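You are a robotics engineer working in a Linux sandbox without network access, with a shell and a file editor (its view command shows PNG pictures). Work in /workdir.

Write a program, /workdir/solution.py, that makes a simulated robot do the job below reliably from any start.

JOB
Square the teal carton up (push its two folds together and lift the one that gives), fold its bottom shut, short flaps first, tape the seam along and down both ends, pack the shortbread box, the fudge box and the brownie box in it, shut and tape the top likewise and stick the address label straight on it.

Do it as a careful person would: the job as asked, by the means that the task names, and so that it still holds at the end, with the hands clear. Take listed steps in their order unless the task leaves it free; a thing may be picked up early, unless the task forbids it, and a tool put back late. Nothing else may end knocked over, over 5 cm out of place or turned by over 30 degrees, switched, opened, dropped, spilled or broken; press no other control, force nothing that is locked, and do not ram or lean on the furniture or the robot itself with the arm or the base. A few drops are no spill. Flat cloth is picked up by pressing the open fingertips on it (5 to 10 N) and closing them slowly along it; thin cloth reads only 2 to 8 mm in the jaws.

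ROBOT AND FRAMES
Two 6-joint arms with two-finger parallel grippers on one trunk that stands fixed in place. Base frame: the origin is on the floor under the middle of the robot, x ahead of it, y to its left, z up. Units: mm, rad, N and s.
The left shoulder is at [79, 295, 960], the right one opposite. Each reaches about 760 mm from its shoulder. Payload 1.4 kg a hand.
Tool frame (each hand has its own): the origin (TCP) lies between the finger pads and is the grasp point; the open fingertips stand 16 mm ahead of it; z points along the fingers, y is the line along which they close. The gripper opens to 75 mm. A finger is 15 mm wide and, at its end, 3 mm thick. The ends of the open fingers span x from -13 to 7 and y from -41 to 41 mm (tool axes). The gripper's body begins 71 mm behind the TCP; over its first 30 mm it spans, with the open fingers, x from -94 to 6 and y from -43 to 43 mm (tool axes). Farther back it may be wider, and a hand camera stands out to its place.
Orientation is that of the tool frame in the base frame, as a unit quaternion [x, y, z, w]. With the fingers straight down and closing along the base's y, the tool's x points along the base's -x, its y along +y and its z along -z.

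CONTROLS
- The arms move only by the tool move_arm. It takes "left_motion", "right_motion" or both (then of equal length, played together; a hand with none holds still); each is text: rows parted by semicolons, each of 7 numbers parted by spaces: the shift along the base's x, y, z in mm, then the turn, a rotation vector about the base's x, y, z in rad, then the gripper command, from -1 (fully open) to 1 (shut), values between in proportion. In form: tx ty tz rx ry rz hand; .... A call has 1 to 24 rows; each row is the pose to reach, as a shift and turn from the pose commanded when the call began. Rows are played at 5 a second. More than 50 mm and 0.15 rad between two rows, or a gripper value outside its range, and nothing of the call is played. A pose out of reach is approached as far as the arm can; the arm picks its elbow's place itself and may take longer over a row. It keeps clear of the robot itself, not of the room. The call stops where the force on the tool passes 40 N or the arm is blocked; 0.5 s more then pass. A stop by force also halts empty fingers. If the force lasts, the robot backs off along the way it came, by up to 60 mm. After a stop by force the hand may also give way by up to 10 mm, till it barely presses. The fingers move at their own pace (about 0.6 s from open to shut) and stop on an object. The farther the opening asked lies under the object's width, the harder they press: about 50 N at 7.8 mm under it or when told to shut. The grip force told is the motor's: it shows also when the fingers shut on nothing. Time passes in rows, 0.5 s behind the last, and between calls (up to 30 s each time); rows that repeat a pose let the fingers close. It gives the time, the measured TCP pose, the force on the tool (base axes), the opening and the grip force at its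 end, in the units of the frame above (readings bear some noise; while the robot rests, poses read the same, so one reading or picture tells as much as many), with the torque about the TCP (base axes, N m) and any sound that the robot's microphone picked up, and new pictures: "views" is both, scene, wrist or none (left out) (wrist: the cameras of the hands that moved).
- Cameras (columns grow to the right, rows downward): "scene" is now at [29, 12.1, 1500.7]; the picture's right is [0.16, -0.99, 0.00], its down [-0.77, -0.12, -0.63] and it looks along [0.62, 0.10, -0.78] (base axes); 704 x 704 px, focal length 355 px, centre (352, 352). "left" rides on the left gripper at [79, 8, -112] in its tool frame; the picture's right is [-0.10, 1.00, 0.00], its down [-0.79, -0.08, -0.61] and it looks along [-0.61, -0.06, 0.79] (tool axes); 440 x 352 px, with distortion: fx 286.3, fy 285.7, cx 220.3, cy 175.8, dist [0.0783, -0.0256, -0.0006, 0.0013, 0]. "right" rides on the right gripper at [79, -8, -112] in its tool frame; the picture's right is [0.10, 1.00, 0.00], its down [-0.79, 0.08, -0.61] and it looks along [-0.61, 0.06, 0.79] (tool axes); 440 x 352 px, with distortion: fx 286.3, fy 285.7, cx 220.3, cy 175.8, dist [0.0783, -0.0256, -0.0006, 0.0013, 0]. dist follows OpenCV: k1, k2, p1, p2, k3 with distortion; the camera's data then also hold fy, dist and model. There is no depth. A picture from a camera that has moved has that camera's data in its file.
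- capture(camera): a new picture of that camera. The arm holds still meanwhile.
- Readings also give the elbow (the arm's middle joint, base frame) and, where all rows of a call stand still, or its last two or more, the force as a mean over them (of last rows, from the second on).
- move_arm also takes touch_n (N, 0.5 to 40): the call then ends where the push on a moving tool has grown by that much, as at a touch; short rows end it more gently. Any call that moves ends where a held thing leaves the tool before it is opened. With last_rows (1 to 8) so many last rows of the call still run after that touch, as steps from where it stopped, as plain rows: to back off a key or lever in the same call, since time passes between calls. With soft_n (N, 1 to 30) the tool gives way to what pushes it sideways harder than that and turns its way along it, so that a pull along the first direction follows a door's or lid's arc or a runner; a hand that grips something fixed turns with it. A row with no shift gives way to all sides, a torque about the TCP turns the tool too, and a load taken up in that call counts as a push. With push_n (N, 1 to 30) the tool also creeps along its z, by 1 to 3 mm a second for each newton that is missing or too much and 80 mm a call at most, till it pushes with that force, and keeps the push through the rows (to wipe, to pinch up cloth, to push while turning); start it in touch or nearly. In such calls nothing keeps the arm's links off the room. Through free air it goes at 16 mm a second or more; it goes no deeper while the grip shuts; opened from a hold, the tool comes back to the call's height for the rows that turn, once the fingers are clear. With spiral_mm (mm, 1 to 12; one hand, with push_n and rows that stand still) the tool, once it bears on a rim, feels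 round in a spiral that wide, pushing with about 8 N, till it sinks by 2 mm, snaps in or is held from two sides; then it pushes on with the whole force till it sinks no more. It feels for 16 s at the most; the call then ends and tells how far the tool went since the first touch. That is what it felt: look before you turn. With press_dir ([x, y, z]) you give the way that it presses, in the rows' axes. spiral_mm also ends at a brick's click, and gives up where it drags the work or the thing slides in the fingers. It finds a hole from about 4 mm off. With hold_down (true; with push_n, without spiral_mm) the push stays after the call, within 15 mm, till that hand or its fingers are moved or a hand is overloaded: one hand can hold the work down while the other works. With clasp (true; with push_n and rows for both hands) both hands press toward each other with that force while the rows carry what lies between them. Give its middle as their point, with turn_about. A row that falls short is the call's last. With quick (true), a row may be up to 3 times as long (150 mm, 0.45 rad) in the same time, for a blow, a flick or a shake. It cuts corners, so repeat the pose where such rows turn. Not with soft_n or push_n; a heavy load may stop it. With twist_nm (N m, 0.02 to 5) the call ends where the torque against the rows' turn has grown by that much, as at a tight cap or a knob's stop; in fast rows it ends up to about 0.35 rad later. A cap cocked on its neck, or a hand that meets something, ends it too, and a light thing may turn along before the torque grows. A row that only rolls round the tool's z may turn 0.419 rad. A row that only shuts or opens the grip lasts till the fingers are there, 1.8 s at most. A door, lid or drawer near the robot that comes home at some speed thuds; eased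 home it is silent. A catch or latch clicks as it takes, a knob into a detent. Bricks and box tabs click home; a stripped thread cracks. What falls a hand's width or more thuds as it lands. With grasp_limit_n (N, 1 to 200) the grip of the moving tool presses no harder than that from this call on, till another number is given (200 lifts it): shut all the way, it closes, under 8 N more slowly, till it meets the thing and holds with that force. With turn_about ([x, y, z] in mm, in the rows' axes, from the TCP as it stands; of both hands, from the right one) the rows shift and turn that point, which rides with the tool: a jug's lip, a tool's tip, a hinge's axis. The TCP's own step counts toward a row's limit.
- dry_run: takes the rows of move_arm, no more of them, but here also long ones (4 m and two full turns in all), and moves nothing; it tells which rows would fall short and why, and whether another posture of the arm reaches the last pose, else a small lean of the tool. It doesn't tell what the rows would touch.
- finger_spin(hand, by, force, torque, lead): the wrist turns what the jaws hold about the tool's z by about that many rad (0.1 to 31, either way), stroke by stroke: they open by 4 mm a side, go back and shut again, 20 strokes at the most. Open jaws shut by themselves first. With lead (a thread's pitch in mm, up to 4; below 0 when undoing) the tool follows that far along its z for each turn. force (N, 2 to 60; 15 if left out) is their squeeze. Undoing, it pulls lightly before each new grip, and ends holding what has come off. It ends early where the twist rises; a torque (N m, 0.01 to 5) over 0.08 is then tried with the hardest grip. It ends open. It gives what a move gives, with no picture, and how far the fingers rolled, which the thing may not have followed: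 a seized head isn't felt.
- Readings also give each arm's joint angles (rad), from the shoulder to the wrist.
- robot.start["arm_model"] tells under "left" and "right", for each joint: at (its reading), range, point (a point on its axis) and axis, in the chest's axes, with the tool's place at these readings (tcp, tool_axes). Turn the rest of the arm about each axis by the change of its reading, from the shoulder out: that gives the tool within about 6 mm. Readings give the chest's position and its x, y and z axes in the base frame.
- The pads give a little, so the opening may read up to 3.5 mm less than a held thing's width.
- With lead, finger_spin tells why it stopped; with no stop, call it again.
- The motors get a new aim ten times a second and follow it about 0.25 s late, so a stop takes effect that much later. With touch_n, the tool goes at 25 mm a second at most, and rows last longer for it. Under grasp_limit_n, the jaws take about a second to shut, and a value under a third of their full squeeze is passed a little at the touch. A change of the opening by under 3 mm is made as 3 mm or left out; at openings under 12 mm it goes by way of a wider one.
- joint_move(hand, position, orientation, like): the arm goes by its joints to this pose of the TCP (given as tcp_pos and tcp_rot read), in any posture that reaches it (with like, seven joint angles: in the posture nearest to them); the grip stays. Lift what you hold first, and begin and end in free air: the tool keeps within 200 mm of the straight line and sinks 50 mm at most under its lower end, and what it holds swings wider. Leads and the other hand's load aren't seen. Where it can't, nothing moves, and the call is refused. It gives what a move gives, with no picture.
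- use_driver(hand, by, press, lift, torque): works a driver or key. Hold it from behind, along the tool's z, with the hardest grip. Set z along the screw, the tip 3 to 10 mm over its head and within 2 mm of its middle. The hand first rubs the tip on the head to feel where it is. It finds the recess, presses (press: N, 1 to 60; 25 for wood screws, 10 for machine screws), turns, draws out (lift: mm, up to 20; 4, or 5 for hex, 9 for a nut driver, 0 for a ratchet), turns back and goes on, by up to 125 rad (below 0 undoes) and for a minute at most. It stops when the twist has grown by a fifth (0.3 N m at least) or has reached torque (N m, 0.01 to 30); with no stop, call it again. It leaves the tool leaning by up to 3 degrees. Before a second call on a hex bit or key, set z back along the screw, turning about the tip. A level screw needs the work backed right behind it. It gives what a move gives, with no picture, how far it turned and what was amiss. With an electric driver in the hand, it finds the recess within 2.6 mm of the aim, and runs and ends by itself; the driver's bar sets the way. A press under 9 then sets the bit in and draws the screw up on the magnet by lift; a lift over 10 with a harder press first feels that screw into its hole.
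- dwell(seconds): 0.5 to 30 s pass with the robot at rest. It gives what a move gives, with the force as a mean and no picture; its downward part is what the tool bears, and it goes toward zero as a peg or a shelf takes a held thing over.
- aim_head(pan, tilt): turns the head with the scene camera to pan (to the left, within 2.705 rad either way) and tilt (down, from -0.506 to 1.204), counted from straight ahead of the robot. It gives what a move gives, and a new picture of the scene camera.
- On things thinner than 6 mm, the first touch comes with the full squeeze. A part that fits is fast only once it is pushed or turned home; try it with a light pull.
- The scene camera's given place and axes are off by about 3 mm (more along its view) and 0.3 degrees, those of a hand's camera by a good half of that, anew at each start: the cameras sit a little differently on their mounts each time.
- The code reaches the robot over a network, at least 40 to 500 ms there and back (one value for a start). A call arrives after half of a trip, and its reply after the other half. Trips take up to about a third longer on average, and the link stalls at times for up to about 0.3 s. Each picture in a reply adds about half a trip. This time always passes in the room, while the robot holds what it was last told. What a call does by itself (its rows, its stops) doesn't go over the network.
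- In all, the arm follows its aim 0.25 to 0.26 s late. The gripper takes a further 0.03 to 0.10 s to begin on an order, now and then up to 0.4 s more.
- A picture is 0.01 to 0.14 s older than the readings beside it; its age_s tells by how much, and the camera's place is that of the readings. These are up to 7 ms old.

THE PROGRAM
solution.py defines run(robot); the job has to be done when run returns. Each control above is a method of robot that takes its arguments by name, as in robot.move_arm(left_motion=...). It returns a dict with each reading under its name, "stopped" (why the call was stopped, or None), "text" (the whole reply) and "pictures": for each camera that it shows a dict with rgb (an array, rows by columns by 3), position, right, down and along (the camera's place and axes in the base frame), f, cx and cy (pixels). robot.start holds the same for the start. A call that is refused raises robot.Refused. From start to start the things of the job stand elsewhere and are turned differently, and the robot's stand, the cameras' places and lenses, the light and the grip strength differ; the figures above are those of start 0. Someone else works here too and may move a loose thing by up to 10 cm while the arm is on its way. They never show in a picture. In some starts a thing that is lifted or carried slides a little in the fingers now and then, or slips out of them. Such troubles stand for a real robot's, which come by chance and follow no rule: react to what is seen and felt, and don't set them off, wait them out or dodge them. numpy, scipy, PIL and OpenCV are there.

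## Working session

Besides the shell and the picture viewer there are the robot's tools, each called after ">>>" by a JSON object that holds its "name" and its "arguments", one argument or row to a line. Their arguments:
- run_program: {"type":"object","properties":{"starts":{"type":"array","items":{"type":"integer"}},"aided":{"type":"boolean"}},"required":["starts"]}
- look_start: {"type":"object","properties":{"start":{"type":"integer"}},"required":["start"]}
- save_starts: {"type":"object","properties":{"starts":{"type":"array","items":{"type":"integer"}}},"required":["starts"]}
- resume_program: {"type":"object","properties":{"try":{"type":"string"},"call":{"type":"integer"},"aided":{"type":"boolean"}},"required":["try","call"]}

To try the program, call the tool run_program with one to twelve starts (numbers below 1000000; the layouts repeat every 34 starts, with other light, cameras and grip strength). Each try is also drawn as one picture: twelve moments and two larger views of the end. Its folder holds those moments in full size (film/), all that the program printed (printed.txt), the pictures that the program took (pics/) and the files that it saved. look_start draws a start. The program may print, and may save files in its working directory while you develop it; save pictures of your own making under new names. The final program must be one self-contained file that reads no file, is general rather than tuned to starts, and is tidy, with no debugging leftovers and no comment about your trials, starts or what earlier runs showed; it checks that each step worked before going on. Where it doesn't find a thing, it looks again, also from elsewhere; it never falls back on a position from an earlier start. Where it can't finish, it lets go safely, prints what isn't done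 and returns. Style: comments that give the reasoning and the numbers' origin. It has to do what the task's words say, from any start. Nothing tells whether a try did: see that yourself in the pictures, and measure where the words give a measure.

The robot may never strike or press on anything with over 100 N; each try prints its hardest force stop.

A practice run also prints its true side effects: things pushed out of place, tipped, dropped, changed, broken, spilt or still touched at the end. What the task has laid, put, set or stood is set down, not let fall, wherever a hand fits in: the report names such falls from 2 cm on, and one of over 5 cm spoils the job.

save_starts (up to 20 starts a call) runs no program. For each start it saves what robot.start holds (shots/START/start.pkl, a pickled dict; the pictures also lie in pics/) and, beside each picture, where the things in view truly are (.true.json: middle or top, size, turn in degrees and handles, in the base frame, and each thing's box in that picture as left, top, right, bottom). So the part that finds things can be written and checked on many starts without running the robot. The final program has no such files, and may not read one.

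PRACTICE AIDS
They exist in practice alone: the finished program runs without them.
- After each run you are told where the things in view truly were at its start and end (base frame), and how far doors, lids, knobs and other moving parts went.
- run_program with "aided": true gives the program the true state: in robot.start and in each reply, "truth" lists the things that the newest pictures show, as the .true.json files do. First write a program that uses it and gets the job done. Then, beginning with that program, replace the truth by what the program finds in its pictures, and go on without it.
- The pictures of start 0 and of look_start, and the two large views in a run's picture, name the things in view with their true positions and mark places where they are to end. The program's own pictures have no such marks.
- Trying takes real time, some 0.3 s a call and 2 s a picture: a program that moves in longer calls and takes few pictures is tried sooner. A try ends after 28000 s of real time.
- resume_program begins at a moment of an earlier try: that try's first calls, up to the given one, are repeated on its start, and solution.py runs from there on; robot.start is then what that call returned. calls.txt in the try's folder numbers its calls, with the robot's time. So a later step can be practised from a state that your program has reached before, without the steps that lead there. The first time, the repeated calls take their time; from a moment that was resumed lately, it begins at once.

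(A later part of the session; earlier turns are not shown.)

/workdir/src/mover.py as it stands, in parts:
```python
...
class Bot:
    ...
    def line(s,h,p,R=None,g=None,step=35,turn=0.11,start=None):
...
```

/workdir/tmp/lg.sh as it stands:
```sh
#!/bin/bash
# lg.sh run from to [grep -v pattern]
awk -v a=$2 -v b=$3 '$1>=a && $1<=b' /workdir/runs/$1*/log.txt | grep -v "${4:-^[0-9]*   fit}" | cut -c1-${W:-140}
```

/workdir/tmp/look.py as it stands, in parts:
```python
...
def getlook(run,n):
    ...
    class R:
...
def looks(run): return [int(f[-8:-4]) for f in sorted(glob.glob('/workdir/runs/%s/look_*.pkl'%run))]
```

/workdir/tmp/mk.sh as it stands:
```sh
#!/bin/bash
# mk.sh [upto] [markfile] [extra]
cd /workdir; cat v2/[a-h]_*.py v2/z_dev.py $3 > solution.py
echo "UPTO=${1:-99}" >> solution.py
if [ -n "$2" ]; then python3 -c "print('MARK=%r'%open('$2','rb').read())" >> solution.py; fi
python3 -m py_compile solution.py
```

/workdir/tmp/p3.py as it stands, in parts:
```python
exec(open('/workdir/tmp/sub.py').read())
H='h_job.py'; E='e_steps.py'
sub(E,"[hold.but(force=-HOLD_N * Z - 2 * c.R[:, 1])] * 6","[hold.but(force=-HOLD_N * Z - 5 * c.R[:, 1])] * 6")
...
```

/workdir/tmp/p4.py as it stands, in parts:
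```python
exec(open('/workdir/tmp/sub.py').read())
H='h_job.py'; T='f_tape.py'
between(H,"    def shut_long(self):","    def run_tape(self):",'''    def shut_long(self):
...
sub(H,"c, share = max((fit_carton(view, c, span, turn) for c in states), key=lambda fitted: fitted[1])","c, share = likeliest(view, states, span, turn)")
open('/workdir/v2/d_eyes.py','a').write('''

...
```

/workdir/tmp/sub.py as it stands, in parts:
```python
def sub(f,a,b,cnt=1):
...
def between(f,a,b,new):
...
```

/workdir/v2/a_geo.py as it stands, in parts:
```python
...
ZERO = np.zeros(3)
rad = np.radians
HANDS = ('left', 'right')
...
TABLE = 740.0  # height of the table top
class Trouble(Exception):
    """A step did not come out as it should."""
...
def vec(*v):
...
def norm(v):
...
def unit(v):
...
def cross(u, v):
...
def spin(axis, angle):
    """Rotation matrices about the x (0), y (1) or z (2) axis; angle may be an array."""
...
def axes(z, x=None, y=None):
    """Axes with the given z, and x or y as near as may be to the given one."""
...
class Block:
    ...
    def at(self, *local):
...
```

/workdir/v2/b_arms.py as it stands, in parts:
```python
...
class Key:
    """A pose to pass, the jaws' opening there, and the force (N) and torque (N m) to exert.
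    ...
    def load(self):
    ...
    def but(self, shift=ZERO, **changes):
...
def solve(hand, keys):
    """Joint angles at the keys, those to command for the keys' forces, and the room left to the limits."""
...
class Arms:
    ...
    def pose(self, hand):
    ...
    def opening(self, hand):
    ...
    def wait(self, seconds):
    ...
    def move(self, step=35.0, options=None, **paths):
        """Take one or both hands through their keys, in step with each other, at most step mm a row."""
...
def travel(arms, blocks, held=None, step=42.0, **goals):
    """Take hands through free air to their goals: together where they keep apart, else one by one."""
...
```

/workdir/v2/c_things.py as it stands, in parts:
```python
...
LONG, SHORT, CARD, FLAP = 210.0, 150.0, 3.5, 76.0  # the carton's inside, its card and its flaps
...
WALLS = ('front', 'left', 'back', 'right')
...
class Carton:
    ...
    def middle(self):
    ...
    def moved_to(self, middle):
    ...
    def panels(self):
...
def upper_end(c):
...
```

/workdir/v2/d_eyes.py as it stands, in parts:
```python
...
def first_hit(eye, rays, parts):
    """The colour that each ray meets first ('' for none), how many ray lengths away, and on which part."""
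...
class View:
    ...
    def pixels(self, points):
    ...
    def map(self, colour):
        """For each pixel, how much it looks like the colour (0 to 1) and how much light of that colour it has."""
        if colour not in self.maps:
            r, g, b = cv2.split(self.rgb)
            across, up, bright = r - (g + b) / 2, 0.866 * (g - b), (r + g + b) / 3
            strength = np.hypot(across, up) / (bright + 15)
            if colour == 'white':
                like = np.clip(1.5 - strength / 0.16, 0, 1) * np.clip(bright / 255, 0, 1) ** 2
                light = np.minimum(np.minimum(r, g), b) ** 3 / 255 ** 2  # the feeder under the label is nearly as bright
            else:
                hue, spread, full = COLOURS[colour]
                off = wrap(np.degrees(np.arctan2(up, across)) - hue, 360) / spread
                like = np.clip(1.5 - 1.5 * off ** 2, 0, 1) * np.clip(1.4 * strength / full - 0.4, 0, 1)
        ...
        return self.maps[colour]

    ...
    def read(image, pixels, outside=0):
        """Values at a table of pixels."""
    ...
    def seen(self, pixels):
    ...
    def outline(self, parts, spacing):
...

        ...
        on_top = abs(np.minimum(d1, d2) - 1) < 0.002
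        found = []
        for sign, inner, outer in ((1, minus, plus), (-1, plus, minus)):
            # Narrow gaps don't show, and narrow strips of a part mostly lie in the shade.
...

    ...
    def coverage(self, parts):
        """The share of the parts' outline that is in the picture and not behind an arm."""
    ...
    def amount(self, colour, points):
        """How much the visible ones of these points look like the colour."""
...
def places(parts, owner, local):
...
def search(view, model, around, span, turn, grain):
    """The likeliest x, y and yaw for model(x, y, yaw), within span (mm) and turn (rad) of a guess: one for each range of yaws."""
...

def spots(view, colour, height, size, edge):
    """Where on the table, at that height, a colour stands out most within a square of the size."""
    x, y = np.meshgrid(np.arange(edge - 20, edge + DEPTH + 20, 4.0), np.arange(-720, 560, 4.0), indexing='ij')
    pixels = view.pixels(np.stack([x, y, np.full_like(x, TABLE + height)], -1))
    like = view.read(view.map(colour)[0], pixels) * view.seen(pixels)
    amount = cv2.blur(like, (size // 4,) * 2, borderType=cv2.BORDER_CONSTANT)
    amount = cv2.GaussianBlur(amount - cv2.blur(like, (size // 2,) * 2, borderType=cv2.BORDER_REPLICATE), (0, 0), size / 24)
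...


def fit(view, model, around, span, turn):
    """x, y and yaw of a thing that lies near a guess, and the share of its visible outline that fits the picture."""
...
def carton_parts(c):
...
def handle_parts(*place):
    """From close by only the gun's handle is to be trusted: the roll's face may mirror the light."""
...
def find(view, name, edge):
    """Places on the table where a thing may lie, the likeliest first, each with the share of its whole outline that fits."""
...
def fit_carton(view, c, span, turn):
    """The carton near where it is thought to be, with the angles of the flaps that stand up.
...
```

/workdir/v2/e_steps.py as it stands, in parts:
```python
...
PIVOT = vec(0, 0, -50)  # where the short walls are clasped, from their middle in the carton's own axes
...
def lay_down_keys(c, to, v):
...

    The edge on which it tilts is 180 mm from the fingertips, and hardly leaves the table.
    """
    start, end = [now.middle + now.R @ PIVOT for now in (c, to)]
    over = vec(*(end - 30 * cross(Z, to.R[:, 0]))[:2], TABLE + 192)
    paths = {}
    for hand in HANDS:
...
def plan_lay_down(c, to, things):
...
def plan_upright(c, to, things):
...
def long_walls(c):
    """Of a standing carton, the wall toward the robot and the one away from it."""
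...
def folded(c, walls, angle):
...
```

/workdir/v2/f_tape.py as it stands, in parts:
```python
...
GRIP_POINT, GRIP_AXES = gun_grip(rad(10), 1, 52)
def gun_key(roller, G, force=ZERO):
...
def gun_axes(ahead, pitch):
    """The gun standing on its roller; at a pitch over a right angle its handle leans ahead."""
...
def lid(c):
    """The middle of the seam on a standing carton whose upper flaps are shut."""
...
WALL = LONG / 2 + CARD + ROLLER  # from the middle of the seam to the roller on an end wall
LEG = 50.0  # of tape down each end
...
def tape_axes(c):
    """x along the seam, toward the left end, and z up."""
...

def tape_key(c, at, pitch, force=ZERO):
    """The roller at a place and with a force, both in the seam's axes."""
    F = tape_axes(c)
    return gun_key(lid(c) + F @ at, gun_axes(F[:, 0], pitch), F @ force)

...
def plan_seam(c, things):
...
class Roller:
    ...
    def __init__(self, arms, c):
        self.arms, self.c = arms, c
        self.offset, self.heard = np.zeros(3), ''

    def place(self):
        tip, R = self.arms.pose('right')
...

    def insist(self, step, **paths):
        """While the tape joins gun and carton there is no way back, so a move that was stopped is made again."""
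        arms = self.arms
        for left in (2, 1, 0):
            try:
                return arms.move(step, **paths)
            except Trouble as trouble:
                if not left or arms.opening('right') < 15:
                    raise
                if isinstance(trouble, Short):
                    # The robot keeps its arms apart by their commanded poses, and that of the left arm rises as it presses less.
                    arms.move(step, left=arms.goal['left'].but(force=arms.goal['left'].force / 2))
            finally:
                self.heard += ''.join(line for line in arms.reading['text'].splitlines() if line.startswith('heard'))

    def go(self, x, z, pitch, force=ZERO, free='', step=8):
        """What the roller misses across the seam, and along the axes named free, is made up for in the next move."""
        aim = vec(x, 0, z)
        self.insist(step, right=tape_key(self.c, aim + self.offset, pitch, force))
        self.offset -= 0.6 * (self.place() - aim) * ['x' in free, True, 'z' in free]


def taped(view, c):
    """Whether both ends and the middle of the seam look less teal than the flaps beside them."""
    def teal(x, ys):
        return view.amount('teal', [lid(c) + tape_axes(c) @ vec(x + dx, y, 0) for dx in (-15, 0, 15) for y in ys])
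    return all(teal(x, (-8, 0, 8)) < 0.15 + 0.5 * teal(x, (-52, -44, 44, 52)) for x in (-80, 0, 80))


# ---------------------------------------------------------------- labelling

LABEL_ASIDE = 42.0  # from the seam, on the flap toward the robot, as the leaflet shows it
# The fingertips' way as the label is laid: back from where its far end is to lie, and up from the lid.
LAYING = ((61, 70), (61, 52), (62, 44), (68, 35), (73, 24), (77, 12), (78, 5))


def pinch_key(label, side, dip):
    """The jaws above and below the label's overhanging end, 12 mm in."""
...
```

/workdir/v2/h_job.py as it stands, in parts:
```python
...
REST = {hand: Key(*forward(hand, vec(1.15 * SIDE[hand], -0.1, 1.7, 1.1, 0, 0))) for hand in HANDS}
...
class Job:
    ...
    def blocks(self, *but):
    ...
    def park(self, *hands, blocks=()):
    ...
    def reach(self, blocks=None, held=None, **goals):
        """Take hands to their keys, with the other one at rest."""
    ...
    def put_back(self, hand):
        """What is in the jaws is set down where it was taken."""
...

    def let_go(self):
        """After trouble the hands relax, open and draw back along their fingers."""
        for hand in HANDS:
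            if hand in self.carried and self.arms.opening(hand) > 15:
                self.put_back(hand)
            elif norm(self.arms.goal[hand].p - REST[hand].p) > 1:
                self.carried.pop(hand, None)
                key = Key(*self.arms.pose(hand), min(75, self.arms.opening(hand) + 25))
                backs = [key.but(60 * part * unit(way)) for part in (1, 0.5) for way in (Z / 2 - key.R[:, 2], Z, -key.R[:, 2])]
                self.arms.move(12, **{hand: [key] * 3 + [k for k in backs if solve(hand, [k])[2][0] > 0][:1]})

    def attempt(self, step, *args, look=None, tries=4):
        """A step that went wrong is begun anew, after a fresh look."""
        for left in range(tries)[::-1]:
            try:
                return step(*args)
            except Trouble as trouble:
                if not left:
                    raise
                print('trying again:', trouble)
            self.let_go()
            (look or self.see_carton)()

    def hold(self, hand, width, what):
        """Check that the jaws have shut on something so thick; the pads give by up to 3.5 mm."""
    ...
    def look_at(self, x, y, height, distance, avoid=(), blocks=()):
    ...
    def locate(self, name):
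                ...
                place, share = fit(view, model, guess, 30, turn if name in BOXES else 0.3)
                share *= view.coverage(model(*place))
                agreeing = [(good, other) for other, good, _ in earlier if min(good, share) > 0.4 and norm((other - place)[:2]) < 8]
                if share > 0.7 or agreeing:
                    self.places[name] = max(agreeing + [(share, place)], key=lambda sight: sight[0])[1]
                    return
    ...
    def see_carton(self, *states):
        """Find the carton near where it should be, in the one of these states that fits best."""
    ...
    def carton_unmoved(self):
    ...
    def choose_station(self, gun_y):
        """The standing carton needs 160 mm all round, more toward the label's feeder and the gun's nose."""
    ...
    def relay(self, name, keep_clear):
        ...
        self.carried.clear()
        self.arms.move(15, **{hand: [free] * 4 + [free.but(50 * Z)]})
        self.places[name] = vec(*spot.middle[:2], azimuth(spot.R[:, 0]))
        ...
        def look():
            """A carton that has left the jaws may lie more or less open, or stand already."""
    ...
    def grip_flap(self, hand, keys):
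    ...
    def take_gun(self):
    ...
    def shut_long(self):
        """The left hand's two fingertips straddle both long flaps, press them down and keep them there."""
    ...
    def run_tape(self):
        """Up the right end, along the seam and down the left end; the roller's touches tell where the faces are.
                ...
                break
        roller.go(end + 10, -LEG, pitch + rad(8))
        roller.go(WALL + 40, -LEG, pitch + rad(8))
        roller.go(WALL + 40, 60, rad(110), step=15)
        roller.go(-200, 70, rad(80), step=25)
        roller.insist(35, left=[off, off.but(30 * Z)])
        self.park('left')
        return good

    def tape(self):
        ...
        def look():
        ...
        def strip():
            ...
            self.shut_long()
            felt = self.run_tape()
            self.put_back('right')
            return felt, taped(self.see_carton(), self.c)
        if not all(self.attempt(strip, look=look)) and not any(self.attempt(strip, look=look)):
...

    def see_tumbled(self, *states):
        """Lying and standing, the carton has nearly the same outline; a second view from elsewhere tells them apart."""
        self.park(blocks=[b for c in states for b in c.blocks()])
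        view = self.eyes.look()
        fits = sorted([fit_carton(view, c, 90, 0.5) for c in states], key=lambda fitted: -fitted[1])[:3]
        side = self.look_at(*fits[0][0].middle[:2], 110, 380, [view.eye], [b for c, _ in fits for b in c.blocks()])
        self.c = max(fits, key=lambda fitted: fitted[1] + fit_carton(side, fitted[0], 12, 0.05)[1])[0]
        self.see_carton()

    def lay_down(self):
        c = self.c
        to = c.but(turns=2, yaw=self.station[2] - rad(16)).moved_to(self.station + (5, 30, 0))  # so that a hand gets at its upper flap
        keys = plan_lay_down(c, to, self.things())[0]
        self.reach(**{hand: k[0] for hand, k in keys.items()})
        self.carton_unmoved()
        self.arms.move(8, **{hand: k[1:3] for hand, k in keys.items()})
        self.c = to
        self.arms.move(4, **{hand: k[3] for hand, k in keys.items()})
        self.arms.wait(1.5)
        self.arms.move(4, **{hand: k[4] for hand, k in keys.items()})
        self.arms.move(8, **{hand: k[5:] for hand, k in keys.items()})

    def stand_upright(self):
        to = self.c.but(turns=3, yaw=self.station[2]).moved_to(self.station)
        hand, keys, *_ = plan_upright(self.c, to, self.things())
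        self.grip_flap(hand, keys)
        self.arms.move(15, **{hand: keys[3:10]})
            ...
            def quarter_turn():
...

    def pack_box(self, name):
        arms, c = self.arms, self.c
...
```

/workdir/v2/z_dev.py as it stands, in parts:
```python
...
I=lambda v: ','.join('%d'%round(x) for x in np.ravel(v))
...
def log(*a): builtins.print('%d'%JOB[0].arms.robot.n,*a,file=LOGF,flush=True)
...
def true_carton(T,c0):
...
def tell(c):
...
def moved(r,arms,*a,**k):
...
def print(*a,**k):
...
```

View /workdir/tmp/s.png

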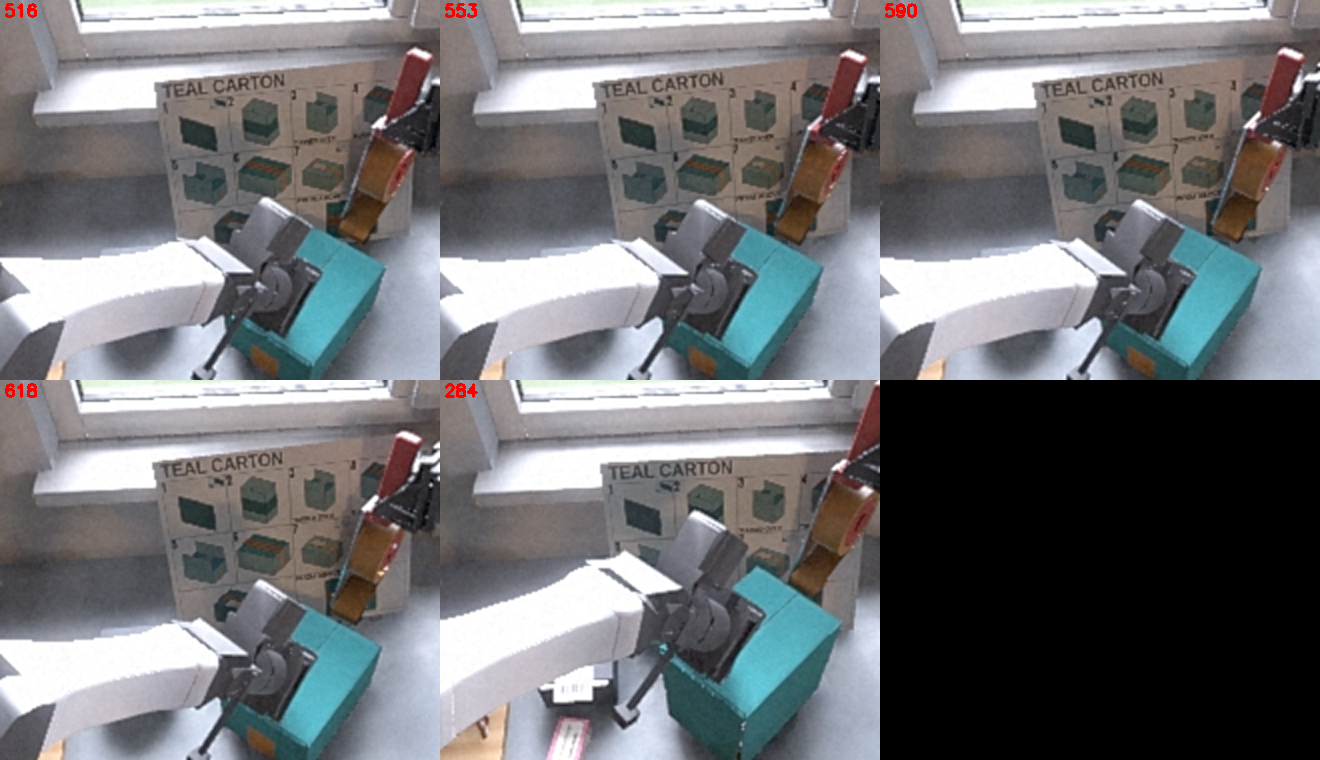

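```bash
cd /workdir; export OMP_NUM_THREADS=1; cat > tmp/t1.py <<'E'
exec(open('/workdir/tmp/look.py').read())
def sticks_out(view, c, wall):
    flap = folded(c, [wall], rad(50)).panels()[upper_end(c), wall]
    points = vec([flap.at(x, y, 0) for x in np.linspace(-95, 95, 39) for y in np.linspace(0, 32, 8)])
    beyond = first_hit(view.eye, points - 15 * Z - view.eye, carton_parts(c))[0] == ''
    px=view.pixels(points[beyond][None]) if beyond.any() else None
    return (int(100*view.amount('teal', points[beyond])), int(view.seen(px).sum())) if beyond.any() else None
import re
for run in sorted(glob.glob('runs/09[0-4]_*')):
    L=open(run+'/log.txt').read().splitlines(); run=run[5:]
    for tag,ns in (('shut',sorted({int(l.split()[0]) for l in L if ' carton 25 ' in l})),('open',[int(l.split()[0]) for l in L if re.search('===== [48]',l)])):
        for n in ns:
            try: v,j,T=getlook(run,n)
            except Exception as e: continue
            c,s=fit_carton(v,folded(j.c,WALLS,np.pi/2),25,0.1) if tag=='shut' else (folded(j.c,WALLS,np.pi/2),0)
            print(run,n,tag,c.turns,'%.2f'%s,[sticks_out(v,c,w) for w in long_walls(c)])
E
python3 tmp/t1.py
```

```text
090_start24 251 shut 1 0.83 [(0, 16), (4, 16)]
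094_start13 240 open 1 0.00 [(95, 18), (0, 18)]
094_start34 231 shut 1 0.85 [(0, 15), (0, 15)]
094_start34 289 shut 1 0.92 [(0, 16), (0, 16)]
094_start34 352 shut 1 0.80 [(0, 17), (0, 17)]
094_start34 453 shut 1 0.75 [(0, 17), (10, 17)]
094_start34 210 open 1 0.00 [(100, 13), (3, 13)]
094_start35 296 shut 1 0.84 [(0, 12), (0, 12)]
094_start35 275 open 1 0.00 [(97, 12), (9, 12)]
094_start37 252 shut 1 0.86 [(0, 16), (35, 16)]
094_start37 230 open 1 0.00 [(100, 16), (51, 16)]
094_start43 284 shut 1 0.76 [(0, 16), (14, 16)]
094_start43 516 shut 3 0.61 [(0, 12), (0, 9)]
094_start43 553 shut 3 0.65 [(0, 12), (0, 11)]
094_start43 590 shut 3 0.65 [(0, 12), (0, 11)]
094_start43 618 shut 3 0.68 [(0, 12), (0, 9)]
094_start43 263 open 1 0.00 [(99, 16), (49, 16)]
094_start43 503 open 3 0.00 [(99, 12), (74, 12)]
094_start54 235 shut 1 0.91 [(0, 12), (5, 12)]
094_start54 443 shut 3 0.84 [(0, 12), (0, 12)]
094_start54 214 open 1 0.00 [(86, 12), (31, 12)]
094_start54 430 open 3 0.00 [(98, 12), (25, 12)]
094_start58 227 shut 1 0.92 [(0, 12), (0, 12)]
094_start58 479 shut 3 0.83 [(0, 12), (0, 12)]
094_start58 206 open 1 0.00 [(87, 12), (0, 12)]
094_start58 466 open 3 0.00 [(99, 12), (19, 12)]
094_start60 254 shut 1 1.00 [(0, 12), (92, 12)]
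094_start60 456 shut 3 0.89 [(0, 10), (0, 10)]
094_start60 233 open 1 0.00 [(98, 12), (51, 12)]
094_start60 443 open 3 0.00 [(100, 10), (13, 10)]
094_start73 287 shut 1 0.89 [(0, 16), (0, 16)]
094_start73 341 shut 1 0.84 [(0, 16), (0, 16)]
094_start73 396 shut 1 0.87 [(0, 16), (0, 16)]
094_start73 451 shut 1 0.87 [(0, 17), (0, 17)]
094_start73 266 open 1 0.00 [(99, 16), (0, 16)]
```

```bash
cd /workdir; W=130 tmp/lg.sh 094_start13 20 75 XXX; grep -h -B4 "locate label" runs/094_*/log.txt | grep "fit\|label" | cut -c1-100
```

```text
28   carton 12 1.00 370,-273 y-90 t0 s2 f0,0,0,0 true 375,-280 y-90 t0 s2 f0,0,0,0
28 calib 369,-279 y-89 t0 s2 f0,0,0,0 true 375,-280 y-90 t0 s2 f0,0,0,0 100,100,100,72,99,100,86,100,100 [ 0.8  0.1 -0.7] [ 0.5  0
31   fit right 30 481,-623,36 0.36 0.90
33   fit right 30 282,-475,-3 0.33 0.76
35   fit right 30 330,-628,5 0.49 0.89
38   fit right 30 303,-654,4 0.27 0.69
40   fit right 30 233,143,0 0.48 0.81
42   fit right 30 324,-631,4 0.49 0.96
42 locate label 324,-631,4 true 493,45,815,0
46   fit right 30 330,96,-27 0.56 0.81
50   fit left 30 318,90,-26 1.00 0.92
50 locate shortbread box 318,90,-26 true 329,86,759,-27,0
55   fit right 30 399,-39,-16 0.80 0.84
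59   fit left 30 394,-38,-16 1.00 1.00
59 locate fudge box 394,-38,-16 true 404,-41,756,-17,0
64   fit right 30 556,-169,-90 0.68 0.90
67   fit right 30 560,-166,91 0.97 0.91
67 locate brownie box 560,-166,91 true 560,-170,758,-90,0
72   fit right 30 415,-581,4 0.77 1.00
72 locate tape gun 415,-581,4 true 410,-578,769,5
35   fit right 30 330,-628,5 0.49 0.89
38   fit right 30 303,-654,4 0.27 0.69
40   fit right 30 233,143,0 0.48 0.81
42   fit right 30 324,-631,4 0.49 0.96
42 locate label 324,-631,4 true 493,45,815,0
30   fit left 30 679,232,-26 0.96 1.00
30 locate label 679,232,-26 true 687,233,815,-25
29   fit left 30 588,112,-5 1.00 1.00
29 locate label 588,112,-5 true 589,118,815,-4
32   fit left 30 485,54,0 1.00 1.00
32 locate label 485,54,0 true 493,45,815,0
29   fit left 30 501,137,-1 0.79 0.90
29 locate label 501,137,-1 true 493,145,815,0
665 ===== 10 stick the label on 2010.2
670   fit left 30 499,134,-1 0.81 0.87
670 locate label 499,134,-1 true 493,145,815,0
32   fit left 30 523,18,-13 1.00 1.00
32 locate label 523,18,-13 true 539,20,815,-12
30   fit left 30 504,163,-5 1.00 1.00
30 locate label 504,163,-5 true 505,171,815,-4
490 ===== 10 stick the label on 1350.4
494   fit left 30 504,162,-5 0.95 0.96
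494 locate label 504,162,-5 true 505,171,815,-4
32   fit left 30 593,186,-1 0.96 1.00
32 locate label 593,186,-1 true 593,195,815,0
526 ===== 10 stick the label on 1471.4
531   fit left 30 594,186,-1 0.97 1.00
531 locate label 594,186,-1 true 593,195,815,0
31   fit left 30 562,266,1 1.00 1.00
31 locate label 562,266,1 true 560,266,815,1
503 ===== 10 stick the label on 1314.5
508   fit left 30 559,268,1 1.00 1.00
508 locate label 559,268,1 true 560,266,815,1
32   fit left 30 643,80,-20 1.00 1.00
32 locate label 643,80,-20 true 649,80,815,-20
```

```bash
cd /workdir; export OMP_NUM_THREADS=1; python3 tmp/lk.py 094_start13 1 3 0 0 440 352 31 33 35 38 40 42; cp tmp/s.png tmp/s2.png; python3 tmp/lk.py 094_start13 2 1 60 180 560 300 28; cat > tmp/t1.py <<'E'
exec(open('/workdir/tmp/look.py').read())
import json
for f in sorted(glob.glob('shots/*/pics/*scene.true.json'),key=lambda f:int(f.split('/')[1])):
    T=json.load(open(f)); T=T if isinstance(T,list) else T.get('things',T)
    T={t['name']:t for t in T}
    g=lambda n: I(T[n]['centre'][:2]) if n in T else '-'
    print(f.split('/')[1],g('address label'),g('teal carton'),g('red tape gun'),end=' | ')
E
python3 tmp/t1.py
```

```text
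0 687,233 486,-29 - | 1 589,118 386,-149 - | 2 516,233 438,-74 - | 3 493,45 - - | 4 566,211 371,-35 - | 5 649,80 470,-224 - | 6 593,95 - - | 7 593,45 475,-205 - | 8 643,95 - - | 9 493,145 375,-105 - | 10 556,82 - - | 11 509,215 329,-72 - | 12 539,20 - - | 13 493,45 375,-205 - | 14 543,95 425,-155 - | 15 660,118 463,-170 - | 16 528,56 - - | 17 530,109 376,-120 - | 18 557,159 - - | 19 593,195 - 504,-428 | 20 505,171 350,-118 - | 21 530,170 368,-125 - | 22 541,118 370,-179 - | 23 661,76 522,-224 - | 24 593,195 475,-55 - | 25 543,95 425,-155 - | 26 560,266 401,-10 - | 27 593,95 - - | 28 517,82 345,-118 - | 29 496,172 346,-96 - | 30 670,211 482,-13 - | 31 614,56 - - | 32 587,122 494,-131 - | 33 488,247 398,-3 417,-335 | 
```

View /workdir/tmp/s2.png

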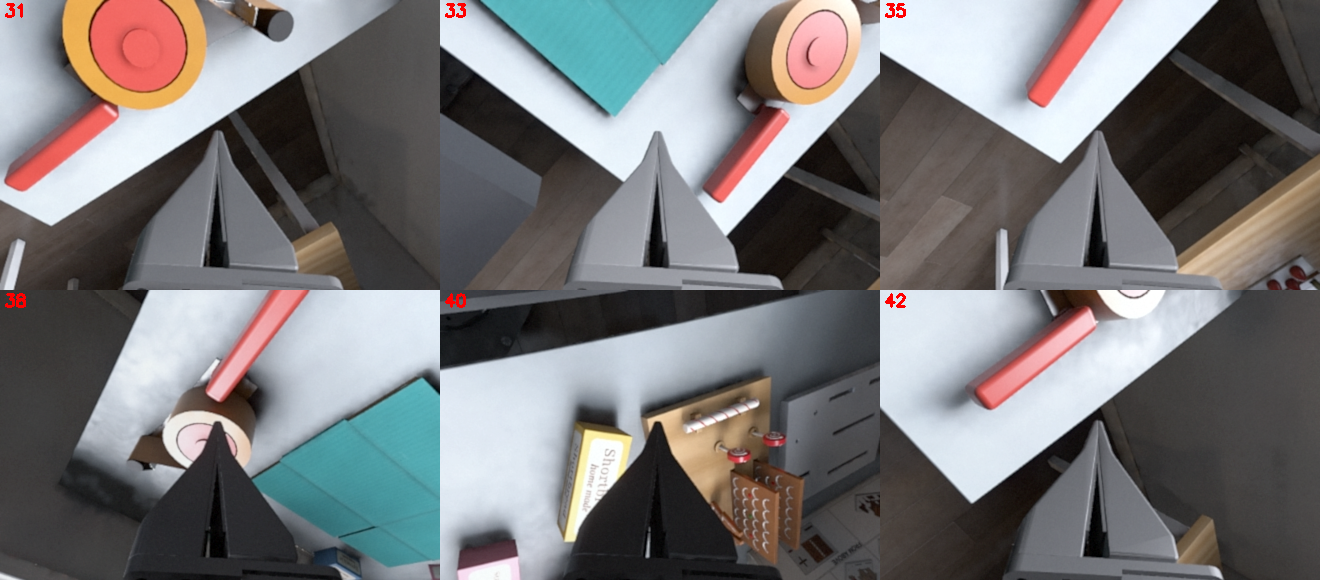

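View /workdir/tmp/s.png

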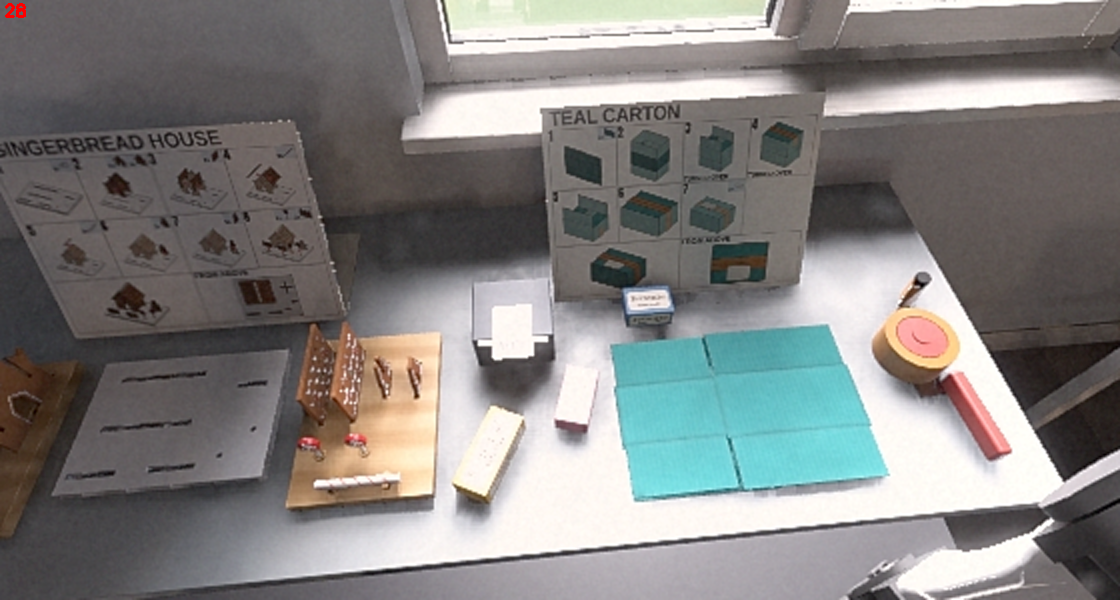

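```bash
cd /workdir; W=200 tmp/lg.sh 094_start13 240 330 XXX; W=130 tmp/lg.sh 094_start43 523 532 XXX
```

```text
240   carton 30 0.95 458,-277 y-62 t1 s90 f44,90,40,90 true 462,-277 y-62 t1 s90 f42,90,40,86
240 ===== 4 tape the bottom 647.9
240 TAKE_GUN
240 PIVOT_GUN
240    plan_pivot 55,-36,76,125,28
242   fit right 20 440,-576,6 0.68 0.65
242 again right tape gun 440,-576,6 true 410,-578,769,5
242    plan_pivot 55,-36,76,125,28
244   hold tape gun 21.8
250   fit right 20 346,-525,35 0.90 1.00
250 again right tape gun 346,-525,35 true 349,-527,769,35
252   hold tape gun 21.8
255   hold tape gun 21.8
255 SHUT_LONG
255 PRINT trying again: a pose is out of the left arm's reach
255 LET_GO
255 PUT_BACK right
261   carton 30 0.88 457,-277 y-62 t1 s90 f44,90,39,90 true 462,-277 y-62 t1 s90 f42,90,39,86
261   carton 30 0.85 459,-277 y-62 t1 s90 f36,90,35,90 true 462,-277 y-62 t1 s90 f42,90,35,86
261   carton 30 0.74 459,-278 y-62 t1 s90 f90,90,90,90 true 462,-277 y-62 t1 s90 f42,90,90,86
264   fit right 30 352,-527,35 0.95 0.67
267   fit right 30 350,-529,32 0.48 0.60
269   fit right 30 352,-529,34 0.81 1.00
269 locate tape gun 352,-529,34 true 349,-529,769,35
269 TAKE_GUN
271   fit right 20 348,-528,34 0.95 1.00
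271 again right tape gun 348,-528,34 true 349,-529,769,35
273   hold tape gun 21.8
276   hold tape gun 21.8
276 SHUT_LONG
276 PRINT trying again: a pose is out of the left arm's reach
276 LET_GO
276 PUT_BACK right
282   carton 30 0.91 457,-277 y-62 t1 s90 f44,90,39,90 true 462,-277 y-62 t1 s90 f42,90,39,86
282   carton 30 0.88 457,-277 y-62 t1 s90 f38,90,38,90 true 462,-277 y-62 t1 s90 f42,90,38,86
282   carton 30 0.74 458,-278 y-62 t1 s90 f90,90,90,90 true 462,-277 y-62 t1 s90 f42,90,90,86
285   fit right 30 352,-532,34 0.90 0.69
288   fit right 30 352,-533,33 0.52 0.60
290   fit right 30 353,-535,34 0.85 1.00
290 locate tape gun 353,-535,34 true 350,-533,769,35
290 TAKE_GUN
290 PIVOT_GUN
290    plan_pivot 67,-27,48,125,27
292   fit right 20 352,-528,34 1.00 1.00
292 again right tape gun 352,-528,34 true 350,-533,769,35
292    plan_pivot 65,-24,31,125,22
294   hold tape gun 21.9
299   fit right 20 352,-521,34 0.88 1.00
299 again right tape gun 352,-521,34 true 353,-526,769,34
301   hold tape gun 21.8
304   hold tape gun 21.8
304 SHUT_LONG
304 PRINT trying again: a pose is out of the left arm's reach
304 LET_GO
304 PUT_BACK right
310   carton 30 0.88 457,-277 y-62 t1 s90 f44,90,39,90 true 462,-277 y-62 t1 s90 f42,90,39,86
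310   carton 30 0.85 459,-277 y-62 t1 s90 f36,90,35,90 true 462,-277 y-62 t1 s90 f42,90,35,86
310   carton 30 0.76 458,-278 y-62 t1 s90 f90,90,90,90 true 462,-277 y-62 t1 s90 f42,90,90,86
313   fit right 30 393,-506,140 0.73 0.99
313 locate tape gun 393,-506,140 true 354,-525,769,34
313 TAKE_GUN
313 PIVOT_GUN
313    plan_pivot 13,-16,71,125,23
315   fit right 20 375,-515,130 0.02 0.68
315 PRINT TROUBLE Trouble('the tape gun has moved') [('tape', 2413), ('strip', 2408), ('take_gun', 2305), ('pivot_gun', 2292), ('look_again', 1906)]
315 PRINT 1:98 2:130 3:173 4:240
523   carton 30 0.74 462,-120 y-41 t3 s90 f50,90,45,90 true 464,-118 y-41 t3 s90 f50,90,45,90
523   carton 30 0.66 462,-120 y-41 t3 s90 f38,90,40,90 true 463,-118 y-41 t3 s90 f38,90,40,90
523   carton 30 0.57 465,-122 y-41 t3 s90 f90,90,90,90 true 464,-119 y-42 t3 s90 f90,90,90,90
526   fit right 30 384,-495,57 0.92 0.59
529   fit right 30 379,-491,41 0.73 0.60
529 locate tape gun 384,-495,57 true 380,-486,769,43
529 TAKE_GUN
529 PIVOT_GUN
529    plan_pivot 51,99,83,125,40
532   fit right 20 370,-498,43 0.97 0.47
532 again right tape gun 370,-498,43 true 380,-486,769,43
532    plan_pivot 64,99,83,125,40
```

```bash
cd /workdir; cp -r v2 v2_ctx14; cat tmp/sub.py; cat > tmp/e1.py <<'E'
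exec(open('tmp/sub.py').read())
# F: letting go
between('h_job.py','    def let_go(self):','    def attempt(self','''    def let_go(self):
        """What is still in the jaws is put back; empty hands relax, open and draw back by the first way that is free."""
        arms = self.arms
        for hand in HANDS:
            for _ in range(3):
                with suppress(Trouble):
                    if hand in self.carried:
                        arms.move(**{hand: [arms.goal[hand].but(width=0)] * 7})
                        if arms.opening(hand) < 15:
                            del self.carried[hand]
                        else:
                            self.put_back(hand)
            if hand in self.carried:
                raise Trouble('the %s could not be put back' % self.carried[hand][0])
            if norm(arms.goal[hand].p - REST[hand].p) > 1:
                key = Key(*arms.pose(hand), min(75, arms.opening(hand) + 25))
                with suppress(Trouble):
                    arms.move(12, **{hand: [key] * 3})
                for way in [part * unit(way) for part in (60, 30) for way in (Z / 2 - key.R[:, 2], Z, -key.R[:, 2], X + Z)]:
                    with suppress(Trouble):
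                        arms.move(12, **{hand: key.but(way)})
                        break

''')
sub('h_job.py',"[free] * 4 + [free.but(50 * Z)]","[free] * 4 + [free.but(45 * Z)]")
# C
sub('h_job.py','''                share *= view.coverage(model(*place))
''','''                share *= view.coverage(model(*place))
                if name == 'tape gun' and view.coverage(handle_parts(*place)) > 0.5:  # the round roll fits at any yaw
                    share = min(share, 0.3 + fit(view, handle_parts, place, 8, 0.05)[1])
''')
sub('d_eyes.py','''def spots(view, colour, height, size, edge):
    """Where on the table, at that height, a colour stands out most within a square of the size."""
''','''def spots(view, colour, height, size, edge):
    """Where on the table, at that height, a colour stands out most within a square of the size.

    In glare the table's own rim looks white, so white counts only well within it.
    """
''')
sub('d_eyes.py','''    found = []
    while len(found) < 4 and''','''    if colour == 'white':
        amount[(x < edge + 100) | (y < -300)] = 0
    found = []
    while len(found) < 4 and''')
E
python3 tmp/e1.py; export OMP_NUM_THREADS=1; cat > tmp/t1.py <<'E'
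exec(open('/workdir/tmp/look.py').read())
import re
for run in sorted(glob.glob('runs/09[0-4]_*')):
    L=open(run+'/log.txt').read().splitlines(); run=run[5:]
    cal=[int(l.split()[0]) for l in L if ' calib ' in l]
    if not cal: continue
    n=[k for k in looks(run) if k>cal[0]][0]
    v,j,T=getlook(run,n)
    print(run,n,v.camera,[(I(p[:2]),round(s,2)) for p,s in find(v,'label',j.edge)],I(T['address label']['centre'][:2]) if 'address label' in T else None)
E
python3 tmp/t1.py
```

```text
def sub(f,a,b,cnt=1):
    f='/workdir/v2/'+f; s=open(f).read(); assert a in s,(f,a); open(f,'w').write(s.replace(a,b,cnt))
def between(f,a,b,new):
    "replace from the start of a up to (not including) b"
    f='/workdir/v2/'+f; s=open(f).read(); i=s.index(a); j=s.index(b,i+1) if b else len(s); open(f,'w').write(s[:i]+new+s[j:])
094_start13 29 scene [('491,47', np.float64(0.85)), ('417,-62', np.float64(0.58)), ('379,-44', np.float64(0.55)), ('378,120', np.float64(0.41))] 493,45
094_start34 28 scene [('678,232', np.float64(1.0)), ('573,522', np.float64(0.57)), ('448,101', np.float64(0.56)), ('568,-266', np.float64(0.52))] 687,233
094_start35 26 scene [('581,113', np.float64(0.85)), ('430,0', np.float64(0.41)), ('643,-63', np.float64(0.36))] 589,118
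094_start37 29 scene [('489,47', np.float64(1.0)), ('384,-60', np.float64(0.81)), ('414,-62', np.float64(0.64)), ('344,390', np.float64(0.58))] 493,45
094_start43 26 scene [('494,141', np.float64(1.0)), ('304,53', np.float64(0.5)), ('307,53', np.float64(0.44)), ('379,133', np.float64(0.38))] 493,145
094_start46 29 scene [('529,18', np.float64(1.0)), ('574,388', np.float64(0.6)), ('479,388', np.float64(0.53)), ('453,-79', np.float64(0.44))] 539,20
094_start54 27 scene [('496,163', np.float64(1.0)), ('399,1', np.float64(0.38)), ('370,6', np.float64(0.33)), ('360,7', np.float64(0.33))] 505,171
094_start58 29 scene [('588,184', np.float64(0.96)), ('532,514', np.float64(0.5)), ('461,226', np.float64(0.38)), ('487,62', np.float64(0.31))] 593,195
094_start60 28 scene [('556,264', np.float64(1.0)), ('368,-278', np.float64(0.53)), ('486,-122', np.float64(0.39)), ('481,-241', np.float64(0.38))] 560,266
094_start73 29 scene [('645,76', np.float64(0.92)), ('430,77', np.float64(0.5)), ('619,-89', np.float64(0.42)), ('505,-35', np.float64(0.27))] 649,80
```

```bash
cd /workdir; cat > tmp/e1.py <<'E'
exec(open('tmp/sub.py').read())
# E
sub('e_steps.py','''    The edge on which it tilts is 180 mm from the fingertips, and hardly leaves the table.
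    """
    start, end = [now.middle + now.R @ PIVOT for now in (c, to)]
    over = vec(*(end - 30 * cross(Z, to.R[:, 0]))[:2], TABLE + 192)
''','''    The edge on which it tilts is 180 mm from the fingertips, and hardly leaves the table. One that lies already is only moved.
    """
    start, end = [now.middle + now.R @ PIVOT for now in (c, to)]
    over = vec(*(end - 30 * cross(Z, to.R[:, 0]))[:2], TABLE + 192) if c.turns == 1 else end + 8 * Z
''')
between('h_job.py','    def see_tumbled(self','    def stand_upright(self','''    def see_tumbled(self, *states):
        """Lying and standing, the carton has nearly the same outline; a second view from elsewhere tells them apart."""
        self.park(blocks=[b for c in states for b in c.blocks()])
        view = self.eyes.look()
        for span, turn in ((90, 0.5), (190, 0.9)):
            fits = sorted([fit_carton(view, c, span, turn) for c in states], key=lambda fitted: -fitted[1])[:3]
            if fits[0][1] > 0.6:
                break
        side = self.look_at(*fits[0][0].middle[:2], 110, 380, [view.eye], [b for c, _ in fits for b in c.blocks()])
        self.c = max(fits, key=lambda fitted: fitted[1] + fit_carton(side, fitted[0], 12, 0.05)[1])[0]
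        self.see_carton()

    def lay_down(self, to):
        arms, keys = self.arms, plan_lay_down(self.c, to, self.things())[0]
        self.reach(**{hand: k[0] for hand, k in keys.items()})
        self.carton_unmoved()
        arms.move(8, **{hand: k[1:3] for hand, k in keys.items()})
        self.c = to
        arms.move(4, **{hand: k[3] for hand, k in keys.items()})
        arms.wait(1.5)
        if norm(arms.pose('left')[0] - arms.pose('right')[0]) < LONG - 20:
            raise Trouble('the carton slipped from between the hands')
        arms.move(4, **{hand: k[4] for hand, k in keys.items()})
        arms.move(8, **{hand: k[5:] for hand, k in keys.items()})

''')
between('h_job.py','    def stand_upright(self','    def pack_box(self','''    def quarter_turn(self):
        c, (_, _, yaw) = self.c, self.station
        lying = c.but(turns=2, yaw=yaw - rad(16)).moved_to(self.station + (5, 30, 0))  # so that a hand gets at its upper flap
        upright = c.but(turns=3, yaw=yaw).moved_to(self.station)
        if c.turns == 2:
            hand, keys, margin, _ = plan_upright(c, upright, self.things())
            if margin.min() > 5 or norm(c.middle - lying.middle) < 25:
                return self.stand_upright(upright, hand, keys)
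        return c.turns == 3 or self.lay_down(lying)

    def stand_upright(self, to, hand, keys):
        self.grip_flap(hand, keys)
        self.arms.move(15, **{hand: keys[3:10]})
        self.c = to
        self.hold(hand, CARD, 'flap')
        self.arms.move(6, **{hand: keys[10]})
        self.arms.move(15, **{hand: keys[11:12] * 2 + keys[12:]})

    def turn_over(self):
        def look():
            self.see_tumbled(*[self.c.but(turns=turns).moved_to(self.c.middle) for turns in range(max(1, self.c.turns - 1), 4)])
        self.choose_station(self.places['tape gun'][1])
        for _ in range(6):
            self.attempt(self.quarter_turn, look=look)
            look()
            if self.c.turns == 3:
                return
        raise Trouble('the carton did not turn over')

''')
# A
sub('h_job.py','''        roller.go(end + 10, -LEG, pitch + rad(8))
        roller.go(WALL + 40, -LEG, pitch + rad(8))
        roller.go(WALL + 40, 60, rad(110), step=15)
        roller.go(-200, 70, rad(80), step=25)
        roller.insist(35, left=[off, off.but(30 * Z)])
        self.park('left')
        return good
''','''        # The gun goes back over the carton, as far as the arm reaches, before the left hand lets go.
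        back = next((x for x in range(-200, 0, 40) if solve('right', [tape_key(c, vec(x, 0, 70), rad(80))])[2][0] > 0.1), 0)
        with suppress(Trouble):
            roller.go(end + 10, -LEG, pitch + rad(8))
            roller.go(WALL + 40, -LEG, pitch + rad(8))
            roller.go(WALL + 40, 60, rad(110), step=15)
            roller.go(back, 70, rad(80), step=25)
            roller.insist(35, left=[off, off.but(30 * Z)])
            self.park('left')
        self.let_go()
        return good
''')
sub('h_job.py','''            felt = self.run_tape()
            self.put_back('right')
            return felt, taped(self.see_carton(), self.c)''','''            return self.run_tape(), taped(self.see_carton(), self.c)''')
# B
sub('f_tape.py','''def tape_key(c, at, pitch, force=ZERO):
    """The roller at a place and with a force, both in the seam's axes."""
    F = tape_axes(c)
    return gun_key(lid(c) + F @ at, gun_axes(F[:, 0], pitch), F @ force)''','''def tape_key(c, at, pitch, force=ZERO, skew=0.0):
    """The roller at a place and with a force, both in the seam's axes."""
    F = tape_axes(c)
    return gun_key(lid(c) + F @ at, spin(2, skew) @ gun_axes(F[:, 0], pitch), F @ force)''')
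between('f_tape.py','        self.offset, self.heard = np.zeros(3)','    def place(self)','''        self.offset, self.skew, self.heard = np.zeros(3), 0.0, ''

''')
between('f_tape.py','    def insist(self','def taped(','''    def insist(self, step, **paths):
        """While the tape joins gun and carton there is no way back, so a move that was stopped is made again."""
        for left in (2, 1, 0):
            try:
                return self.arms.move(step, **paths)
            except Trouble as trouble:
                if not left or self.arms.opening('right') < 15 or isinstance(trouble, Short):
                    raise
            finally:
                self.heard += ''.join(line for line in self.arms.reading['text'].splitlines() if line.startswith('heard'))

    def swing(self, angle):
        """Turn the gun about the upright through its roller."""
        key, turn = self.arms.goal['right'], spin(2, angle)
        roller = key.p - key.R @ GRIP_AXES.T @ GRIP_POINT
        self.skew += angle
        with suppress(Short):
            self.insist(30, right=key.but(p=roller + turn @ (key.p - roller), R=turn @ key.R))

    def go(self, x, z, pitch, force=ZERO, free='', step=8):
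        """What the roller misses across the seam, and along the axes named free, is made up for in the next move.

        Where the robot keeps the hand off its other arm or its body, 3 degrees of skew give it 17 mm more room.
        """
        aim = vec(x, 0, z)
        for left in (3, 2, 1, 0):
            try:
                self.insist(step, right=tape_key(self.c, aim + self.offset, pitch, force, self.skew))
                break
            except Short as short:
                if not left:
                    raise
                self.swing(rad(3 if 'other arm' in str(short) else -3))
        self.offset -= 0.6 * (self.place() - aim) * ['x' in free, True, 'z' in free]


''')
E
python3 tmp/e1.py; cat > tmp/x1.py <<'E'
def prelude(job):
    self=job; arms=job.arms
    self.take_gun()
    things=self.things('tape gun')
    for aside in (30,-30):
        keys = [k.but(aside*cross(Z,self.c.R[:,0])) for k in plan_seam(self.c, things)]
        travel(arms, self.blocks('tape gun'), left=keys[0].but(40 * Z, force=ZERO))
        arms.move(10, left=keys[0].but(force=ZERO))
        arms.move(8, left=[k.but(force=k.force*0.7) for k in keys])
        self.eyes.look('left'); self.eyes.look(); log('bad',aside,tell(true_carton(TRUTH,self.c)))
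        arms.move(8, left=[k.but(force=ZERO) for k in keys[::-1]]+[keys[0].but(40*Z,force=ZERO)])
    self.shut_long(); self.eyes.look('left')
    self.run_tape(); taped(self.see_carton(), self.c)
E
tmp/mk.sh 4 runs/094_start37/mark_4.pkl tmp/x1.py
```

```text
(no output)
```

>>> {"name": "resume_program", "arguments": {
  "try": "094_start37",
  "call": 230,
  "aided": true
}}

```text
start 37: the program ran to its end; ended at 704 s after 20 calls; force stops 0; side effects: oc carton front bottom is still touched; oc gun is still touched; picture: runs/097_start37/film.png
truly, at the start (base frame, mm): teal carton middle [375.0, -205.0, 742.0], turned -90.0 degrees; shortbread box middle [281.0, -4.0, 759.0], turned 100.0 degrees; teal carton inside top [330.0, -205.0, 818.0], turned -90.0 degrees; fudge box middle [406.0, -51.0, 756.0], turned -8.0 degrees; brownie box middle [560.0, -170.0, 758.0], turned -90.0 degrees; address label middle [493.0, 45.0, 815.0], turned -90.0 degrees; swirl lollipop middle [348.0, 318.0, 779.0], turned -90.0 degrees; swirl lollipop middle [348.0, 258.0, 779.0], turned -90.0 degrees; teal carton front bottom flap middle [286.0, -205.0, 742.0], turned to 0.0 degrees (shut 90.0, open 0.0); peppermint stick middle [301.0, 258.0, 772.0], turned 0.0 degrees; teal carton left bottom flap middle [290.0, -175.0, 748.0], turned to 0.0 degrees (shut 90.0, open 0.0); teal carton back bottom flap middle [286.0, -355.0, 751.0], turned to 0.0 degrees (shut 90.0, open 0.0); gingerbread roof middle [455.0, 324.0, 792.0], turned 0.0 degrees; teal carton left wall middle [375.0, -175.0, 748.0], turned to 2.0 degrees (shut 90.0, open 0.0); teal carton back wall middle [375.0, -355.0, 751.0], turned to 178.0 degrees (shut 90.0, open 0.0);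 gingerbread roof middle [455.0, 280.0, 792.0], turned 0.0 degrees
truly, at the end (base frame, mm): address label middle [493.0, 45.0, 815.0], turned -90.0 degrees; red tape gun middle [613.0, -373.0, 983.0], turned 127.0 degrees; label feeder middle [531.0, 45.0, 777.0], turned -90.0 degrees; carton leaflet middle [706.0, -230.0, 873.0], turned -88.0 degrees; red-dotted tree biscuit middle [455.0, 192.0, 779.0], turned 0.0 degrees; gingerbread roof middle [455.0, 280.0, 792.0], turned 0.0 degrees; swirl lollipop middle [348.0, 258.0, 779.0], turned -90.0 degrees; biscuit holder middle [410.0, 258.0, 755.0], turned -90.0 degrees; peppermint stick middle [301.0, 258.0, 772.0], turned 0.0 degrees; window handle middle [879.0, -494.0, 1327.0], turned to 0.0 degrees (shut 0.0, open 90.0); gingerbread roof middle [455.0, 324.0, 792.0], turned 0.0 degrees; swirl lollipop middle [348.0, 318.0, 779.0], turned -90.0 degrees
truly, parts that move: teal carton front bottom flap turns from 90 (shut) to 0 (open) degrees: 0 at the start, -0.7 to 75.4 on the way, 36.3 at the end; teal carton left bottom flap turns from 90 (shut) to 0 (open) degrees: 0 at the start, 0 to 140.5 on the way, 86.1 at the end; teal carton back bottom flap turns from 90 (shut) to 0 (open) degrees: 0 at the start, -58.8 to 74.9 on the way, 42.6 at the end; teal carton left wall turns from 90 (shut) to 0 (open) degrees: 2 at the start, 2 to 135 on the way, 90.1 at the end; teal carton back wall turns from 90 (shut) to 0 (open) degrees: 178 at the start, 45 to 178 on the way, 90.2 at the end; teal carton left top flap turns from 90 (shut) to 0 (open) degrees: 0 at the start, 0 to 0.3 on the way, 0.3 at the end; teal carton front top flap turns from 90 (shut) to 0 (open) degrees: 0 at the start, 0 to 2.3 on the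 way, -0 at the end; teal carton back top flap turns from 90 (shut) to 0 (open) degrees: 0 at the start, -2.6 to 1.4 on the way, 1.3 at the end
TROUBLE Trouble('stopped in row 11 (left hand): the held thing left the tool; the commanded pose is now the measured one') [('prelude', 2711), ('move', 330), ('play', 363)]
```

```bash
cd /workdir; W=210 tmp/lg.sh 097_start37 245 420 XXX
```

```text
245   hold tape gun 21.9
249    ! stopped in row 11 (left hand): the held thing left the tool; the commanded pose is now the measured one
249 PRINT TROUBLE Trouble('stopped in row 11 (left hand): the held thing left the tool; the commanded pose is now the measured one') [('prelude', 2711), ('move', 330), ('play', 363)]
249 PRINT
```

```bash
cd /workdir; cat > tmp/x1.py <<'E'
def prelude(job):
    self=job; arms=job.arms
    self.take_gun()
    self.shut_long(); self.eyes.look('left')
    self.run_tape(); taped(self.see_carton(), self.c)
E
tmp/mk.sh 4 runs/094_start37/mark_4.pkl tmp/x1.py
```

```text
(no output)
```

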